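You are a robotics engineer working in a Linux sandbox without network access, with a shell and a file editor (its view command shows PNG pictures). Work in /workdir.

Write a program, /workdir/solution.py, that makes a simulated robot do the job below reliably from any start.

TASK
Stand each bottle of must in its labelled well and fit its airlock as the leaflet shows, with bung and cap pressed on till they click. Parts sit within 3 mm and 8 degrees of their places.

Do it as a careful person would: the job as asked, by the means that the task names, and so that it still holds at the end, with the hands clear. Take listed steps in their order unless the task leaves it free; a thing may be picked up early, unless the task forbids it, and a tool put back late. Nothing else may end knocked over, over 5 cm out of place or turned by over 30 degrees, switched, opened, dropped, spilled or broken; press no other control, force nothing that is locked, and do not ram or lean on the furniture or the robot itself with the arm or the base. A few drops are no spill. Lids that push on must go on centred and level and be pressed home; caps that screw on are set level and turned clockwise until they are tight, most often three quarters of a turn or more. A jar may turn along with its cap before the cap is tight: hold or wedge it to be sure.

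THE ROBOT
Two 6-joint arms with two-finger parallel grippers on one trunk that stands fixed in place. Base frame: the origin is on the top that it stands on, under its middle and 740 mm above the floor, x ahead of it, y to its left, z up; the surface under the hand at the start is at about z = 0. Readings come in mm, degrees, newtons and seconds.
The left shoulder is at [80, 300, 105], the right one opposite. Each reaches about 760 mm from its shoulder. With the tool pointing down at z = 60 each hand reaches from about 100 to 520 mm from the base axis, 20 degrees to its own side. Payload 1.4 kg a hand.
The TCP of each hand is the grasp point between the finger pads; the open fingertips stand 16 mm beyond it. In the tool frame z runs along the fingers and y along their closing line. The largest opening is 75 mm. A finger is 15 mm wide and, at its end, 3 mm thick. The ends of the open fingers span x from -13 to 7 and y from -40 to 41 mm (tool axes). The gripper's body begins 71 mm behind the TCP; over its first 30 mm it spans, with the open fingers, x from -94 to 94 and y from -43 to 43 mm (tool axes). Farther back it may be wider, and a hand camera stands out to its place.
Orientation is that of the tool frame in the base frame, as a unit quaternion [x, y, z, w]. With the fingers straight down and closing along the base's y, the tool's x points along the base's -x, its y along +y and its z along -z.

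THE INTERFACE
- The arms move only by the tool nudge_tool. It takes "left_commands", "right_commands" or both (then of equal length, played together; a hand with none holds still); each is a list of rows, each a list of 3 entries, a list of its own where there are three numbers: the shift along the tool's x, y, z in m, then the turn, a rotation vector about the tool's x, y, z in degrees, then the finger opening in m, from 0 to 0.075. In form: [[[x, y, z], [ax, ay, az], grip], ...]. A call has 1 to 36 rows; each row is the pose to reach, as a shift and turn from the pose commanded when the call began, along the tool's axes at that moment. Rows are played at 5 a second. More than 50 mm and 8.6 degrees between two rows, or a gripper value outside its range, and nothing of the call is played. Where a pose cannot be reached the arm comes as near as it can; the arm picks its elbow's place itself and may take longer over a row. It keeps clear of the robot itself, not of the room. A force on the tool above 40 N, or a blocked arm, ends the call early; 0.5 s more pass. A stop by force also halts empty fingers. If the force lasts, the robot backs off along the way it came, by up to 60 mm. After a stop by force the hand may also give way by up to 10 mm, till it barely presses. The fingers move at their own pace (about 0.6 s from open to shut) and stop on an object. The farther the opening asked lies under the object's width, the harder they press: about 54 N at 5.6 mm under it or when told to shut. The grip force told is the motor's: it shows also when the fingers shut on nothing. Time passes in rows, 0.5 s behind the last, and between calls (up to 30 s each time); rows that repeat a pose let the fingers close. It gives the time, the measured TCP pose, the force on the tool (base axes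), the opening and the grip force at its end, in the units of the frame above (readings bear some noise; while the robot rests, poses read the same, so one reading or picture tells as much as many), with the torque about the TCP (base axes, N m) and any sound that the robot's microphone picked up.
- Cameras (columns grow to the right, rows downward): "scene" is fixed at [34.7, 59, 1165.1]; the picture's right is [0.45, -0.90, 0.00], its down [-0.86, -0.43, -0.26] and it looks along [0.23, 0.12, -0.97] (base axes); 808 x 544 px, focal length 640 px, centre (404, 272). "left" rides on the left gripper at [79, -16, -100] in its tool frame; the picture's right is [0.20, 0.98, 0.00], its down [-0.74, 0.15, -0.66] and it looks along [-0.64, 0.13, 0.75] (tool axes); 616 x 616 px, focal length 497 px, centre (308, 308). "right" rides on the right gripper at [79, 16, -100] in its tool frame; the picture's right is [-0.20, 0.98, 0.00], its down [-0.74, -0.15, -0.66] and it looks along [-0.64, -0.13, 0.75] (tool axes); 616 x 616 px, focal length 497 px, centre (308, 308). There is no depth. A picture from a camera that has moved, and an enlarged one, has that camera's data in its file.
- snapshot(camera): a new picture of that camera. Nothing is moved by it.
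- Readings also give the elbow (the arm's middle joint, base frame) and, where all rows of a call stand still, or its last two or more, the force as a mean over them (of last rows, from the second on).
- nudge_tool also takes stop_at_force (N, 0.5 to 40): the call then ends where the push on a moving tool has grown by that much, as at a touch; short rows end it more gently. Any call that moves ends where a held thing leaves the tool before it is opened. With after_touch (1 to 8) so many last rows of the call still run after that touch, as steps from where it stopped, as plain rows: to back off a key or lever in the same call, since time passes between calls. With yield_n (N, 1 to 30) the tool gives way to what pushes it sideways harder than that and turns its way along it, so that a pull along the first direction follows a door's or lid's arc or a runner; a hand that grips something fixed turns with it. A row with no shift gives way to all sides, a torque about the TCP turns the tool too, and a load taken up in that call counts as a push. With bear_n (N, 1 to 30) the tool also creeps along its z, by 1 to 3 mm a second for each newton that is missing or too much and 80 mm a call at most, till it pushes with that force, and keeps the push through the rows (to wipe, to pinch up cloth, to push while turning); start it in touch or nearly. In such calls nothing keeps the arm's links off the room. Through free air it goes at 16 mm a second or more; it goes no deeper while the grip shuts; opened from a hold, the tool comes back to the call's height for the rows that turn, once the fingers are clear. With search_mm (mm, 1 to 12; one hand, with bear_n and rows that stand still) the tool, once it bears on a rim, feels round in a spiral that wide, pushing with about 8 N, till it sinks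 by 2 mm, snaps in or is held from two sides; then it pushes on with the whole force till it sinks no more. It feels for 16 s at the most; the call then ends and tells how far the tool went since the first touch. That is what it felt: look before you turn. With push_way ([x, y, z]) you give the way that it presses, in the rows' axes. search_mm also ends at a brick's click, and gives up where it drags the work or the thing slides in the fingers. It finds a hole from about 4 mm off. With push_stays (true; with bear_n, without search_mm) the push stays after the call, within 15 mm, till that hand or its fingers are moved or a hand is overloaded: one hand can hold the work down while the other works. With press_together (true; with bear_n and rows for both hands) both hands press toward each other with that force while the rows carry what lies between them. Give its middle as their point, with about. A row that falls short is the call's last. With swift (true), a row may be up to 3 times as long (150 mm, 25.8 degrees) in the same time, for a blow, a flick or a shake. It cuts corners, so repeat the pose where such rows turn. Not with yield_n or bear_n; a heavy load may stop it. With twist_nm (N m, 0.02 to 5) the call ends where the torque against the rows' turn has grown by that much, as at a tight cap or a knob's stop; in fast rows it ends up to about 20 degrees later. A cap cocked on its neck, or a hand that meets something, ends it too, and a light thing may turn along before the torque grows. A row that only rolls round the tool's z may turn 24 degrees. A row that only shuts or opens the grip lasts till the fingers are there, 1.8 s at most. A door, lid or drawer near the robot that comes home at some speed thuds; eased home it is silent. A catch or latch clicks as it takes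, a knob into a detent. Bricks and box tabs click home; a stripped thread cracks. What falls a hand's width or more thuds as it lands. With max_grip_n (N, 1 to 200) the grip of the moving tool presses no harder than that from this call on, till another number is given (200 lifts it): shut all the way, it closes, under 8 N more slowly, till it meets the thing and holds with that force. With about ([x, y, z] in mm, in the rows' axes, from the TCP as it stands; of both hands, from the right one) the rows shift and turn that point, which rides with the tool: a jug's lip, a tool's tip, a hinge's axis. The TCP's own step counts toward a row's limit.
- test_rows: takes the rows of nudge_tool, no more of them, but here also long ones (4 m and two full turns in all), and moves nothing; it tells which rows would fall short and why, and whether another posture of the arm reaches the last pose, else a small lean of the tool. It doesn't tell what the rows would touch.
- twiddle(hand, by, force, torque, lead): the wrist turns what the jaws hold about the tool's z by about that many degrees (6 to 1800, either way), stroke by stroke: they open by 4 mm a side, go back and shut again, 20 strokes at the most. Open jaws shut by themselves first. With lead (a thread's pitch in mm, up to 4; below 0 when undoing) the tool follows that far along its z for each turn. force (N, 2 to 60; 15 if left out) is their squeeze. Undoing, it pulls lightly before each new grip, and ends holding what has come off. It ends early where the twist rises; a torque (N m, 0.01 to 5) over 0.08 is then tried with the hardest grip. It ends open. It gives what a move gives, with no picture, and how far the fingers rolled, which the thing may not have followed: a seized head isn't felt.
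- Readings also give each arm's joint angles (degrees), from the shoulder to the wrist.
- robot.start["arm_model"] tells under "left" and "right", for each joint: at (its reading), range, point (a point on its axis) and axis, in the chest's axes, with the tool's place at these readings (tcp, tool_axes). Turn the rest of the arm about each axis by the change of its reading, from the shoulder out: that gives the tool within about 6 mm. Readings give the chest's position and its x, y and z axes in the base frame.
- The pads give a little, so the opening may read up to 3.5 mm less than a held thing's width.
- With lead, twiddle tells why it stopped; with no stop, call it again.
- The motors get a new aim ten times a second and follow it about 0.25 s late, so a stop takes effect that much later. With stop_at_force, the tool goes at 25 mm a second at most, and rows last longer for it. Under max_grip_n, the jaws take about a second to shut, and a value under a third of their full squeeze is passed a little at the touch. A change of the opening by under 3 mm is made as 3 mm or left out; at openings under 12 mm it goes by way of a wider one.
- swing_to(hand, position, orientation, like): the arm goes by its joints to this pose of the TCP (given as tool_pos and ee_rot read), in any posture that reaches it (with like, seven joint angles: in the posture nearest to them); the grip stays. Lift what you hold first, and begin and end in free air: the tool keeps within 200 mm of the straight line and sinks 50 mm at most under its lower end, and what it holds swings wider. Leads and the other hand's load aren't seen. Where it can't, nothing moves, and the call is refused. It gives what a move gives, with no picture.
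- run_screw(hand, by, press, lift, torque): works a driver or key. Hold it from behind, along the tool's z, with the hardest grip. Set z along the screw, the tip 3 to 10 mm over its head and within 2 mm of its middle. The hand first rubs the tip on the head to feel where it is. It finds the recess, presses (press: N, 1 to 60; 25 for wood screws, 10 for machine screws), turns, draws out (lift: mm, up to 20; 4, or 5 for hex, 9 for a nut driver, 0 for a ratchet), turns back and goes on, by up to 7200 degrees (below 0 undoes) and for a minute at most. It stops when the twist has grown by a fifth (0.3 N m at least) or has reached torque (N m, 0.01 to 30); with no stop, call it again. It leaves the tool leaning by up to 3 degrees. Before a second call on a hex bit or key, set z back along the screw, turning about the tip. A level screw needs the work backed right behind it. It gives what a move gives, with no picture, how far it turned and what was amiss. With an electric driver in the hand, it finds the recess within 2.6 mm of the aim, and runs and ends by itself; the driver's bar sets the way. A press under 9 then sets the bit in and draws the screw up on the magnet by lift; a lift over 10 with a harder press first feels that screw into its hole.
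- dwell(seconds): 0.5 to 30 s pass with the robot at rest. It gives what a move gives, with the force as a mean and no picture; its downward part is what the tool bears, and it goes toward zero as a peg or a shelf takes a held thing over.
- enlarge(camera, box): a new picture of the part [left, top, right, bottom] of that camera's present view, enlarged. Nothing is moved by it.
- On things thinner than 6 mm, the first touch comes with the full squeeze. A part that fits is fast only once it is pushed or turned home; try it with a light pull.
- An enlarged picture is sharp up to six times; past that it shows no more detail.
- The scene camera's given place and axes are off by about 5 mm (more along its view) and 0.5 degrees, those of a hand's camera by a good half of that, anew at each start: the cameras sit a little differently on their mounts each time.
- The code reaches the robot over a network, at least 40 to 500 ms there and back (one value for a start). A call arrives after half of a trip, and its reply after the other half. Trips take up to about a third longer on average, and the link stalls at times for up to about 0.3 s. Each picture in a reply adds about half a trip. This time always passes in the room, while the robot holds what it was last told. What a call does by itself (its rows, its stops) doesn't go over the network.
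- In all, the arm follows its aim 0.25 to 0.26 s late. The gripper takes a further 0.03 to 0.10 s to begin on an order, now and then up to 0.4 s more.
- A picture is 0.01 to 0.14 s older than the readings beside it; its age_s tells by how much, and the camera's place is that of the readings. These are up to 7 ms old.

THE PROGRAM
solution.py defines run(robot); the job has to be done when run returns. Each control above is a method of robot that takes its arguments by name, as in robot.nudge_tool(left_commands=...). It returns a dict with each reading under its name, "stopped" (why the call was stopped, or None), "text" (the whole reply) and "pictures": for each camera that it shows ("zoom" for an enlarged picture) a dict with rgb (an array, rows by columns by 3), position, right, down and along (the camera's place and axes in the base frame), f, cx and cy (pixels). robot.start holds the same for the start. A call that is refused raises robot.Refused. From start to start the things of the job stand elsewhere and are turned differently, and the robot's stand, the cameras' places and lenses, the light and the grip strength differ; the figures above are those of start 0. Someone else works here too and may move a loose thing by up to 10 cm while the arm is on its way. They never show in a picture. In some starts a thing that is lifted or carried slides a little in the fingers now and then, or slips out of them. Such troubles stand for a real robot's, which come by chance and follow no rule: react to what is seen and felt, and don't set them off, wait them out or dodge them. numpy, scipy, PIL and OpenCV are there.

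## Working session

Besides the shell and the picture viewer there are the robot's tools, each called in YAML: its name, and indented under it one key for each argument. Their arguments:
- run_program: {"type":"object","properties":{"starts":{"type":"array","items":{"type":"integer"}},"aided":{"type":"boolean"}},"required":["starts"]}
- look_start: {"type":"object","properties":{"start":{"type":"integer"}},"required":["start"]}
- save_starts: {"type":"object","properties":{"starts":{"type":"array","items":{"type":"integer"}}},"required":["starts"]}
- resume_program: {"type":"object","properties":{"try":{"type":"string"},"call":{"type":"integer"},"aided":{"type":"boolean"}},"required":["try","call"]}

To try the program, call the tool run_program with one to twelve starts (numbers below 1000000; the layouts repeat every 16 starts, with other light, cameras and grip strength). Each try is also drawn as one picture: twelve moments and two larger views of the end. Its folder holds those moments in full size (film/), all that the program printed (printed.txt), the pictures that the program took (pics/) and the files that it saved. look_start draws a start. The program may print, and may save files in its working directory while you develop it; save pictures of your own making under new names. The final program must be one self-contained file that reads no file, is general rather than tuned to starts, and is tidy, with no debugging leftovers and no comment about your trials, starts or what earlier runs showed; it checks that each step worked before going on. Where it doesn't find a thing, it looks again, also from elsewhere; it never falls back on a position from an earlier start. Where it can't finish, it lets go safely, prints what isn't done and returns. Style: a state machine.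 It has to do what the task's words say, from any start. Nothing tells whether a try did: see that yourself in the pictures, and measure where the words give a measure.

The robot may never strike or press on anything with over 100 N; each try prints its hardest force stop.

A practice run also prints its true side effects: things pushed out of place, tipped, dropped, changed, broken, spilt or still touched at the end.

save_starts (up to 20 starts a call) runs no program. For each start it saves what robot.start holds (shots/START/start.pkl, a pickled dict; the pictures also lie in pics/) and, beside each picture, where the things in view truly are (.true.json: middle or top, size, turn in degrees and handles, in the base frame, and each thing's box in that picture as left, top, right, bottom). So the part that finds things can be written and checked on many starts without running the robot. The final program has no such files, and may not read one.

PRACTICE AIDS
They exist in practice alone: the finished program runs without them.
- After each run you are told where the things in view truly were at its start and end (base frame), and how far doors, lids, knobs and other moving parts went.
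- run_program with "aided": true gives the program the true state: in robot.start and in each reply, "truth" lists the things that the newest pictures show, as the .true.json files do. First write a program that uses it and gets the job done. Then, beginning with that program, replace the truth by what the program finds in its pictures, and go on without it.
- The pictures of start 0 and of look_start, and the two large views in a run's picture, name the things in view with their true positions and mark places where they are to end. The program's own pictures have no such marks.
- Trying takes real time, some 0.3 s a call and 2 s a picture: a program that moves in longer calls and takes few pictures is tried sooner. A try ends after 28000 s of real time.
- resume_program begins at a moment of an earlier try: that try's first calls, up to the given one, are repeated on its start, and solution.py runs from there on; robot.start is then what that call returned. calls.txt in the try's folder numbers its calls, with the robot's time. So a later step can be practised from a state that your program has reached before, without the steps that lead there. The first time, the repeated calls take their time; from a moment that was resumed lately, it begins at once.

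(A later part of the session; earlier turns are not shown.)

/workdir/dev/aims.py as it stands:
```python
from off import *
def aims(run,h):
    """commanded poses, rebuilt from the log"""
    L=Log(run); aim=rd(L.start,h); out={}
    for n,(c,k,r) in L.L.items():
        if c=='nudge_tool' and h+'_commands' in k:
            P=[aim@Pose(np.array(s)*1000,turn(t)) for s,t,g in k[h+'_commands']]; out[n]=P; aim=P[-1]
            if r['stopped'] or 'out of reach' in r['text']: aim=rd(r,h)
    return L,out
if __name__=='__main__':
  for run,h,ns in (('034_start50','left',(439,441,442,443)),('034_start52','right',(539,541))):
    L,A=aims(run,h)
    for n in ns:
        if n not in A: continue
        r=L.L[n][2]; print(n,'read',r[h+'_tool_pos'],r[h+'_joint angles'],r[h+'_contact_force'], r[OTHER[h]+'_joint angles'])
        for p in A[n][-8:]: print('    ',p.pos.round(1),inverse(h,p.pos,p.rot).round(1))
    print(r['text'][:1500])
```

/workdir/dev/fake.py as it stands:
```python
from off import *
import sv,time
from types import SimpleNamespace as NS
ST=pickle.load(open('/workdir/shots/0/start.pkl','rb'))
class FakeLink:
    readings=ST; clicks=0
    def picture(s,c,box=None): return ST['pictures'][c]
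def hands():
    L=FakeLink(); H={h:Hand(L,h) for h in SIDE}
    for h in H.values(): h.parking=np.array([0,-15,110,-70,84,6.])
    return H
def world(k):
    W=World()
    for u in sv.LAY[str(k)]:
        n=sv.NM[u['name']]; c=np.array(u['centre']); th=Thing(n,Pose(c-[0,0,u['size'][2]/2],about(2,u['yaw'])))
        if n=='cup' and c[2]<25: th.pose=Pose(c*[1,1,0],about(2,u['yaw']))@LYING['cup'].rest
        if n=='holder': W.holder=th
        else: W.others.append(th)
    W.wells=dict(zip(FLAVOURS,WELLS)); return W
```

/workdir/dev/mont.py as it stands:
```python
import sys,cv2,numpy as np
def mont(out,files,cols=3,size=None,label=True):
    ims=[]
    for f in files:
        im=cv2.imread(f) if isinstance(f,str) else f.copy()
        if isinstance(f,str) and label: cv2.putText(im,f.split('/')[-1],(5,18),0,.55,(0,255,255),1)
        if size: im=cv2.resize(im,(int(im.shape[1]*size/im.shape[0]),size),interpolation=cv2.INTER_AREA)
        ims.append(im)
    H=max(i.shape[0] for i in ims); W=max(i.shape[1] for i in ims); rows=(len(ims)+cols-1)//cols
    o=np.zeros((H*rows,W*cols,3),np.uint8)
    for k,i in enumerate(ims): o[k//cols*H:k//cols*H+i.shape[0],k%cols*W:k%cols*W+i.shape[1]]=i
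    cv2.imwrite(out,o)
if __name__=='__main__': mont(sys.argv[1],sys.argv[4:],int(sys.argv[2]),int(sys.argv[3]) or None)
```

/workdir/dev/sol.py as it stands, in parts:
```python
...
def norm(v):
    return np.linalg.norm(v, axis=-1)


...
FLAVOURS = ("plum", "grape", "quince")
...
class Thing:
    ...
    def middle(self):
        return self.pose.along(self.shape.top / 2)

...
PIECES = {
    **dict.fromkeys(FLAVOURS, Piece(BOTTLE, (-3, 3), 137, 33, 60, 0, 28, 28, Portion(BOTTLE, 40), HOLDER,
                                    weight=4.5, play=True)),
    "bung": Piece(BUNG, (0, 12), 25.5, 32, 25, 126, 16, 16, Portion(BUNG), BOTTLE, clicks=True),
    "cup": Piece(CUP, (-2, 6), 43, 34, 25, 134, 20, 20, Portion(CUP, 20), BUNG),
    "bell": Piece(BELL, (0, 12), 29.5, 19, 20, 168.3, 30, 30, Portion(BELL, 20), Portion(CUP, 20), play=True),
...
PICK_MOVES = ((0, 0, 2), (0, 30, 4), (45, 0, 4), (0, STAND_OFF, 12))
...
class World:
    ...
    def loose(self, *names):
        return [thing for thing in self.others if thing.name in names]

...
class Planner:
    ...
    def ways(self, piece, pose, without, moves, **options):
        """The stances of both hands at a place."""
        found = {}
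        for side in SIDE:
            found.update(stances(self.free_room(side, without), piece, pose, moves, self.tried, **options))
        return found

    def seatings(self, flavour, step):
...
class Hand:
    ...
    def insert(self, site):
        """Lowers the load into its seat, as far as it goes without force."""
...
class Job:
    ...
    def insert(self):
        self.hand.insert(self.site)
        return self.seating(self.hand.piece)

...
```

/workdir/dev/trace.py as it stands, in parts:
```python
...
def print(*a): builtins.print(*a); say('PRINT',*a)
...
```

```bash
cd /workdir && export OMP_NUM_THREADS=1 OPENBLAS_NUM_THREADS=1 && python3 - <<'E'
import sys; sys.path.insert(0,'dev')
from fake import *
for k in range(16):
    W=world(k); print(k,{n:len(W.loose(n)) for n in ('bung','cup','bell','cap')},[(t.middle.round(),int(t.lying)) for t in W.loose('cup')])
E
grep -n "LAY" dev/sv.py | head
```

```text
0 {'bung': 3, 'cup': 3, 'bell': 3, 'cap': 3} [(array([169., -84.,  32.]), 0), (array([ 323., -251.,   32.]), 0), (array([ 540., -229.,   17.]), 1)]
1 {'bung': 3, 'cup': 3, 'bell': 3, 'cap': 3} [(array([505., -76.,  32.]), 0), (array([115., -55.,  32.]), 0), (array([ 344., -215.,   32.]), 0)]
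2 {'bung': 3, 'cup': 3, 'bell': 3, 'cap': 3} [(array([501., -98.,  40.]), 0), (array([ 425., -279.,   32.]), 0), (array([ 128., -182.,   32.]), 0)]
3 {'bung': 3, 'cup': 3, 'bell': 3, 'cap': 3} [(array([ 397., -226.,   32.]), 0), (array([ 135., -582.,   32.]), 0), (array([ 307., -572.,   32.]), 0)]
4 {'bung': 3, 'cup': 3, 'bell': 3, 'cap': 3} [(array([ 478., -113.,   32.]), 0), (array([ 466., -218.,   32.]), 0), (array([ 173., -527.,   32.]), 0)]
5 {'bung': 3, 'cup': 3, 'bell': 3, 'cap': 3} [(array([ 236., -277.,   32.]), 0), (array([ 150., -275.,   32.]), 0), (array([ 208., -399.,   32.]), 0)]
6 {'bung': 3, 'cup': 3, 'bell': 3, 'cap': 3} [(array([217., 171.,  32.]), 0), (array([604.,   7.,  32.]), 0), (array([ 355., -125.,   40.]), 0)]
7 {'bung': 3, 'cup': 3, 'bell': 3, 'cap': 3} [(array([ 582., -117.,   32.]), 0), (array([354., -31.,  17.]), 1), (array([222.,  54.,  32.]), 0)]
8 {'bung': 3, 'cup': 3, 'bell': 3, 'cap': 3} [(array([ 559., -285.,   32.]), 0), (array([501., -53.,  32.]), 0), (array([ 503., -267.,   17.]), 1)]
9 {'bung': 3, 'cup': 3, 'bell': 3, 'cap': 3} [(array([ 386., -152.,   32.]), 0), (array([ 626., -254.,   32.]), 0), (array([ 449., -104.,   32.]), 0)]
10 {'bung': 3, 'cup': 3, 'bell': 3, 'cap': 3} [(array([ 537., -158.,   32.]), 0), (array([161., -46.,  32.]), 0), (array([ 535., -264.,   32.]), 0)]
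11 {'bung': 3, 'cup': 3, 'bell': 3, 'cap': 3} [(array([142., -74.,  32.]), 0), (array([417.,  62.,  32.]), 0), (array([ 514., -207.,   32.]), 0)]
12 {'bung': 3, 'cup': 3, 'bell': 3, 'cap': 3} [(array([ 152., -146.,   32.]), 0), (array([ 401., -127.,   32.]), 0), (array([ 367., -494.,   32.]), 0)]
13 {'bung': 3, 'cup': 3, 'bell': 3, 'cap': 3} [(array([ 228., -206.,   32.]), 0), (array([532.,  56.,  32.]), 0), (array([ 160., -286.,   32.]), 0)]
14 {'bung': 3, 'cup': 3, 'bell': 3, 'cap': 3} [(array([ 580., -492.,   32.]), 0), (array([ 467., -184.,   32.]), 0), (array([ 472., -662.,   32.]), 0)]
15 {'bung': 3, 'cup': 3, 'bell': 3, 'cap': 3} [(array([443., 157.,  17.]), 1), (array([413.,  53.,  40.]), 0), (array([ 228., -146.,   32.]), 0)]
6:LAY=data.layouts()
```

```bash
cd /workdir && export OMP_NUM_THREADS=1 OPENBLAS_NUM_THREADS=1 && cat > dev/t46.py <<'E'
from fake import *
import sys, sol
for k,zs in ((5,([-3,4,-4],[4,-4,-3])),(13,([-5,-2,-3],[-6,2,-3]))):
  for apart in (34,4):
    sol.ARMS_APART=apart
    H=hands(); W=world(k); P=Planner(W,H)
    for h,z in zip(H.values(),zs): h.arm.zero[3:]=z
    W.others=[t for t in W.others if t.name not in FLAVOURS+('bung',)]
    W.built=dict(zip(FLAVOURS,(3,3,2) if k==5 else (3,2,3)))
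    for th in W.loose('cup'):
        print(k,apart,th.middle,[ (t.name,t.middle.round()) for t in W.others if norm(t.middle-th.middle)<120 and t is not th])
        picks=P.ways(PIECES['cup'],th.pose,th,PICK_MOVES); print(' picks',{k_:round(v.cost,1) for k_,v in picks.items()})
    f=[f for f in FLAVOURS if W.built[f]==2][0]
    print(' seat',{k_:round(v.cost,1) for k_,v in P.seatings(f,2).items()})
E
python3 dev/t46.py 2>&1 | sed 's/np.int64//g;s/np.float64//g'
```

```text
5 34 [ 236. -277.   32.] [('bell', array([ 276., -183.,   17.])), ('cup', array([ 150., -275.,   32.])), ('bell', array([ 318., -234.,   17.]))]
 picks {('left', (49)): (2.9), ('right', (42)): (13.0), ('right', (-28)): (12.1), ('right', (14)): (0.2), ('right', (28)): (0.8), ('right', (7)): (0.2), ('right', (35)): (4.7), ('right', (-21)): (4.3), ('right', (21)): (0.3), ('right', (-7)): (2.4), ('right', (0)): (0.9), ('right', (-14)): (3.1)}
5 34 [ 150. -275.   32.] [('cup', array([ 236., -277.,   32.]))]
 picks {('right', (-21)): (31.6)}
5 34 [ 208. -399.   32.] [('cap', array([ 305., -453.,   12.]))]
 picks {('right', (35)): (5.4), ('right', (42)): (27.4), ('right', (-28)): (4.1), ('right', (21)): (0.4), ('right', (28)): (0.6), ('right', (-21)): (3.4), ('right', (14)): (0.2), ('right', (-7)): (2.4), ('right', (-35)): (7.4), ('right', (-42)): (13.1), ('right', (-14)): (3.1), ('right', (0)): (0.9), ('right', (7)): (0.2)}
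 seat {('left', (84)): (9.2), ('left', (35)): (1.0), ('left', (63)): (8.2), ('left', (77)): (8.9), ('left', (70)): (8.6), ('left', (91)): (9.3), ('left', (42)): (0.7), ('left', (56)): (5.6), ('left', (49)): (2.1), ('right', (77)): (7.1), ('right', (21)): (3.2), ('right', (35)): (0.1), ('right', (28)): (0.1), ('right', (42)): (0.8), ('right', (63)): (6.9), ('right', (84)): (6.8), ('right', (56)): (4.7), ('right', (70)): (7.0), ('right', (91)): (7.3), ('right', (49)): (2.3)}
5 4 [ 236. -277.   32.] [('bell', array([ 276., -183.,   17.])), ('cup', array([ 150., -275.,   32.])), ('bell', array([ 318., -234.,   17.]))]
 picks {('left', (42)): (0.7), ('left', (49)): (2.9), ('right', (42)): (13.0), ('right', (-28)): (12.1), ('right', (14)): (0.2), ('right', (28)): (0.8), ('right', (7)): (0.2), ('right', (35)): (4.7), ('right', (-21)): (4.3), ('right', (21)): (0.3), ('right', (-7)): (2.4), ('right', (0)): (0.9), ('right', (-14)): (3.1)}
5 4 [ 150. -275.   32.] [('cup', array([ 236., -277.,   32.]))]
 picks {('right', (-21)): (31.6)}
5 4 [ 208. -399.   32.] [('cap', array([ 305., -453.,   12.]))]
 picks {('right', (35)): (5.4), ('right', (42)): (27.4), ('right', (-28)): (4.1), ('right', (21)): (0.4), ('right', (28)): (0.6), ('right', (-21)): (3.4), ('right', (14)): (0.2), ('right', (-7)): (2.4), ('right', (-35)): (7.4), ('right', (-42)): (13.1), ('right', (-14)): (3.1), ('right', (0)): (0.9), ('right', (7)): (0.2)}
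 seat {('left', (84)): (9.2), ('left', (35)): (1.0), ('left', (63)): (8.2), ('left', (77)): (8.9), ('left', (70)): (8.6), ('left', (91)): (9.3), ('left', (42)): (0.7), ('left', (56)): (5.6), ('left', (49)): (2.1), ('right', (77)): (7.1), ('right', (21)): (3.2), ('right', (35)): (0.1), ('right', (28)): (0.1), ('right', (42)): (0.8), ('right', (63)): (6.9), ('right', (84)): (6.8), ('right', (56)): (4.7), ('right', (70)): (7.0), ('right', (91)): (7.3), ('right', (49)): (2.3)}
13 34 [ 228. -206.   32.] [('cup', array([ 160., -286.,   32.])), ('bell', array([ 230., -128.,   17.]))]
 picks {('left', (56)): (0.0), ('left', (42)): (0.0), ('left', (28)): (3.3), ('left', (35)): (0.0), ('left', (49)): (0.0), ('right', (-49)): (35.8), ('right', (-35)): (9.7), ('right', (-28)): (5.2), ('right', (42)): (4.3), ('right', (21)): (0.3), ('right', (14)): (0.1), ('right', (35)): (1.1), ('right', (28)): (0.5), ('right', (49)): (9.0), ('right', (-14)): (4.0), ('right', (7)): (0.6), ('right', (-21)): (3.7), ('right', (-7)): (4.4), ('right', (0)): (2.6)}
13 34 [532.  56.  32.] []
 picks {('left', (35)): (0.0), ('left', (-28)): (24.1), ('left', (42)): (0.0), ('left', (28)): (2.2), ('left', (-35)): (5.0), ('left', (49)): (0.2), ('left', (56)): (0.2), ('right', (42)): (0.8), ('right', (49)): (0.1), ('right', (56)): (0.1)}
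13 34 [ 160. -286.   32.] [('cup', array([ 228., -206.,   32.]))]
 picks {('right', (-7)): (30.6)}
 seat {('left', (70)): (9.6), ('left', (35)): (0.1), ('left', (42)): (0.7), ('left', (28)): (0.4), ('left', (21)): (5.8), ('left', (56)): (5.3), ('left', (63)): (8.3), ('left', (49)): (2.2), ('left', (84)): (13.3), ('left', (91)): (14.9), ('left', (77)): (10.2), ('right', (49)): (2.1), ('right', (28)): (2.7), ('right', (91)): (8.4), ('right', (42)): (0.7), ('right', (63)): (8.1), ('right', (56)): (5.3), ('right', (35)): (0.1), ('right', (77)): (8.5), ('right', (84)): (8.4), ('right', (70)): (8.5)}
13 4 [ 228. -206.   32.] [('cup', array([ 160., -286.,   32.])), ('bell', array([ 230., -128.,   17.]))]
 picks {('left', (28)): (0.9), ('left', (56)): (0.0), ('left', (35)): (0.0), ('left', (49)): (0.0), ('left', (42)): (0.0), ('right', (-49)): (35.8), ('right', (-35)): (9.7), ('right', (-28)): (5.2), ('right', (42)): (4.3), ('right', (21)): (0.3), ('right', (14)): (0.1), ('right', (35)): (1.1), ('right', (28)): (0.5), ('right', (49)): (9.0), ('right', (-14)): (4.0), ('right', (7)): (0.6), ('right', (-21)): (3.7), ('right', (-7)): (4.4), ('right', (0)): (2.6)}
13 4 [532.  56.  32.] []
 picks {('left', (35)): (0.0), ('left', (-28)): (24.1), ('left', (42)): (0.0), ('left', (28)): (2.2), ('left', (-35)): (5.0), ('left', (49)): (0.2), ('left', (56)): (0.2), ('right', (42)): (0.8), ('right', (49)): (0.1), ('right', (56)): (0.1)}
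13 4 [ 160. -286.   32.] [('cup', array([ 228., -206.,   32.]))]
 picks {('right', (-7)): (30.6)}
 seat {('left', (70)): (9.6), ('left', (35)): (0.1), ('left', (42)): (0.7), ('left', (28)): (0.4), ('left', (21)): (5.8), ('left', (56)): (5.3), ('left', (63)): (8.3), ('left', (49)): (2.2), ('left', (84)): (13.3), ('left', (91)): (14.9), ('left', (77)): (10.2), ('right', (49)): (2.1), ('right', (28)): (2.7), ('right', (91)): (8.4), ('right', (42)): (0.7), ('right', (63)): (8.1), ('right', (56)): (5.3), ('right', (35)): (0.1), ('right', (77)): (8.5), ('right', (84)): (8.4), ('right', (70)): (8.5)}
```

```bash
cd /workdir && cat dev/x7.py; ls runs | tail -15; cat dev/t43.py; cat dev/t41.py; cat dev/t40.py | head -40
```

```text
def run(robot):
    import re
    link=Link(robot); rng=np.random.default_rng(0); out=[]
    hands={h:Hand(link,h) for h in SIDE}
    for side,hand in hands.items():
        start, pitch = hand.arm.pose, links(side, hand.arm.joints)[2][1][:, 1]
        raised = start.turned(turn(-45 * pitch), start.pos).shifted(170 * UP)
        hand.arm.play([start.shifted(20 * UP)] + [raised] * 4)
    h='left'; arm=hands[h].arm; q0=arm.solve(arm.aim)
    for qr in ([-60,20,60,0,84,6.],[23.4,-23,131.4,-67,84,4]):
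        hands['right'].arm.follow(timed([hands['right'].arm.joints,np.array(qr)],6))
        q=np.array([81,15.4,106.9,14.7,85.6,-.9]); via=np.array([60,10,100,10,86,0.]); P=forward(h,q)
        path=[forward(h,p) for p in np.vstack([np.linspace(q0,via,8)[1:],np.linspace(via,q,6)[1:]])]
        o=[]
        for d in ([0,0,0],[1,0,0],[-1,0,0],[0,1,0],[0,-1,0],[0,0,1],[0,0,-1],[0,-.7,-.7],[.5,-.6,-.6]):
            t=robot.test_rows(**arm.rows(arm.aim,path+[P.shifted(np.array(d)*5*k) for k in range(1,21)]))['text']
            m=re.search(r'\(row (\d+): ([^;]*)',t); o.append((d,(int(m.group(1))-12)*5,m.group(2)[-12:]) if m else (d,'-'))
        print(o)
034_start52
034_start59
034_start61
035_start0
036_start0
037_start0
037_start50
038_start48
038_start51
038_start55
038_start56
038_start57
038_start63
039_start0
040_start0
# how far from its command may the arm end without being called blocked?
from aims import *
import os
rows=[]
for d in sorted(glob.glob('/workdir/runs/0[123]*/log.pkl')):
    run=d.split('/')[-2]
    for h in SIDE:
        try: L,A=aims(run,h)
        except Exception as e: print(run,e); break
        prev=rd(L.start,h)
        for n,P in A.items():
            r=L.L[n][2]; r0=rd(L.readings(n-1),h); r1=rd(r,h)
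            e0=prev.pos-r0.pos; e1=P[-1].pos-r1.pos; cm=norm(P[-1].pos-prev.pos); mv=norm(r1.pos-r0.pos)
            a0=prev.apart(r0)[1]; a1=P[-1].apart(r1)[1]
            row=(round(norm(e1)-norm(e0),1),round(norm(e1-e0),1),'e0 %.1f e1 %.1f cmd %.1f moved %.1f ang %.1f %.1f'%(norm(e0),norm(e1),cm,mv,a0,a1),run,h,n,len(P))
            prev=P[-1]
            if r['stopped'] or 'out of reach' in r['text']:
                if 'blocked' in str(r['stopped']): print('BLOCKED',*row, r[h+'_joint angles'])
                break
            rows.append(row)
rows.sort(key=lambda r:-r[0])
for r in rows[:10]: print(*r)
rows.sort(key=lambda r:-r[1]); print()
for r in rows[:8]: print(*r)
# parts of the bottles' ratings in scene views
from t23 import *
ims=[]
for run in RUNS:
    cams,V,st=calibrated(run); T=true_things(st)
    for iv,v in enumerate(V):
        if v.close: continue
        for t in T:
            if t.name not in FLAVOURS: continue
            if v.shows(v.project(np.vstack(t.hulls()))).mean()<.9: continue
            K=KINDS[t.name]; pl=TABLE[norm(TABLE-t.pose.pos)<25]; s=scan(v,K,pl,0.0,1)
            if not s: print(run,iv,t.name,'none'); continue
            place=s[0][1]; yaw=np.array([heading(place.rot[:,0])])
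            parts=[rating(v,[p],place.pos[None],yaw,False)[0] for p in K.probes]
            r=fit(v,K.shape,place,v.doubt); q=judged(v,K,place).quality
            if q<.45:
                print(run,iv,t.name,t.pose.pos[:2],np.round(parts,2),'sup %.2f q %.2f'%(r.support,q),'off',(place.pos-t.pose.pos)[:2].round())
                c=v.project(t.middle).astype(int); im=np.clip(v.rgb[max(c[1]-80,0):c[1]+80,max(c[0]-80,0):c[0]+80,::-1]*1.2,0,255).astype(np.uint8); im=cv2.resize(im,(240,240)); cv2.putText(im,run[4:]+t.name,(3,15),0,.5,(0,255,255)); ims.append(im)
        break
sheet(ims[:24],6,200)
from off import *
import pickle
st,L=pickle.load(open('/workdir/runs/034_start50/log.pkl','rb'))
last=None
for n,c,k,r in L:
    if 'left_tool_pos' in r: last=r
    if c=='snapshot' and k['camera']!='scene' and 20<n<145:
        h=k['camera']; print(n,h,np.delete(last[h+'_joint angles'],2),last[h+'_tool_pos'])
```

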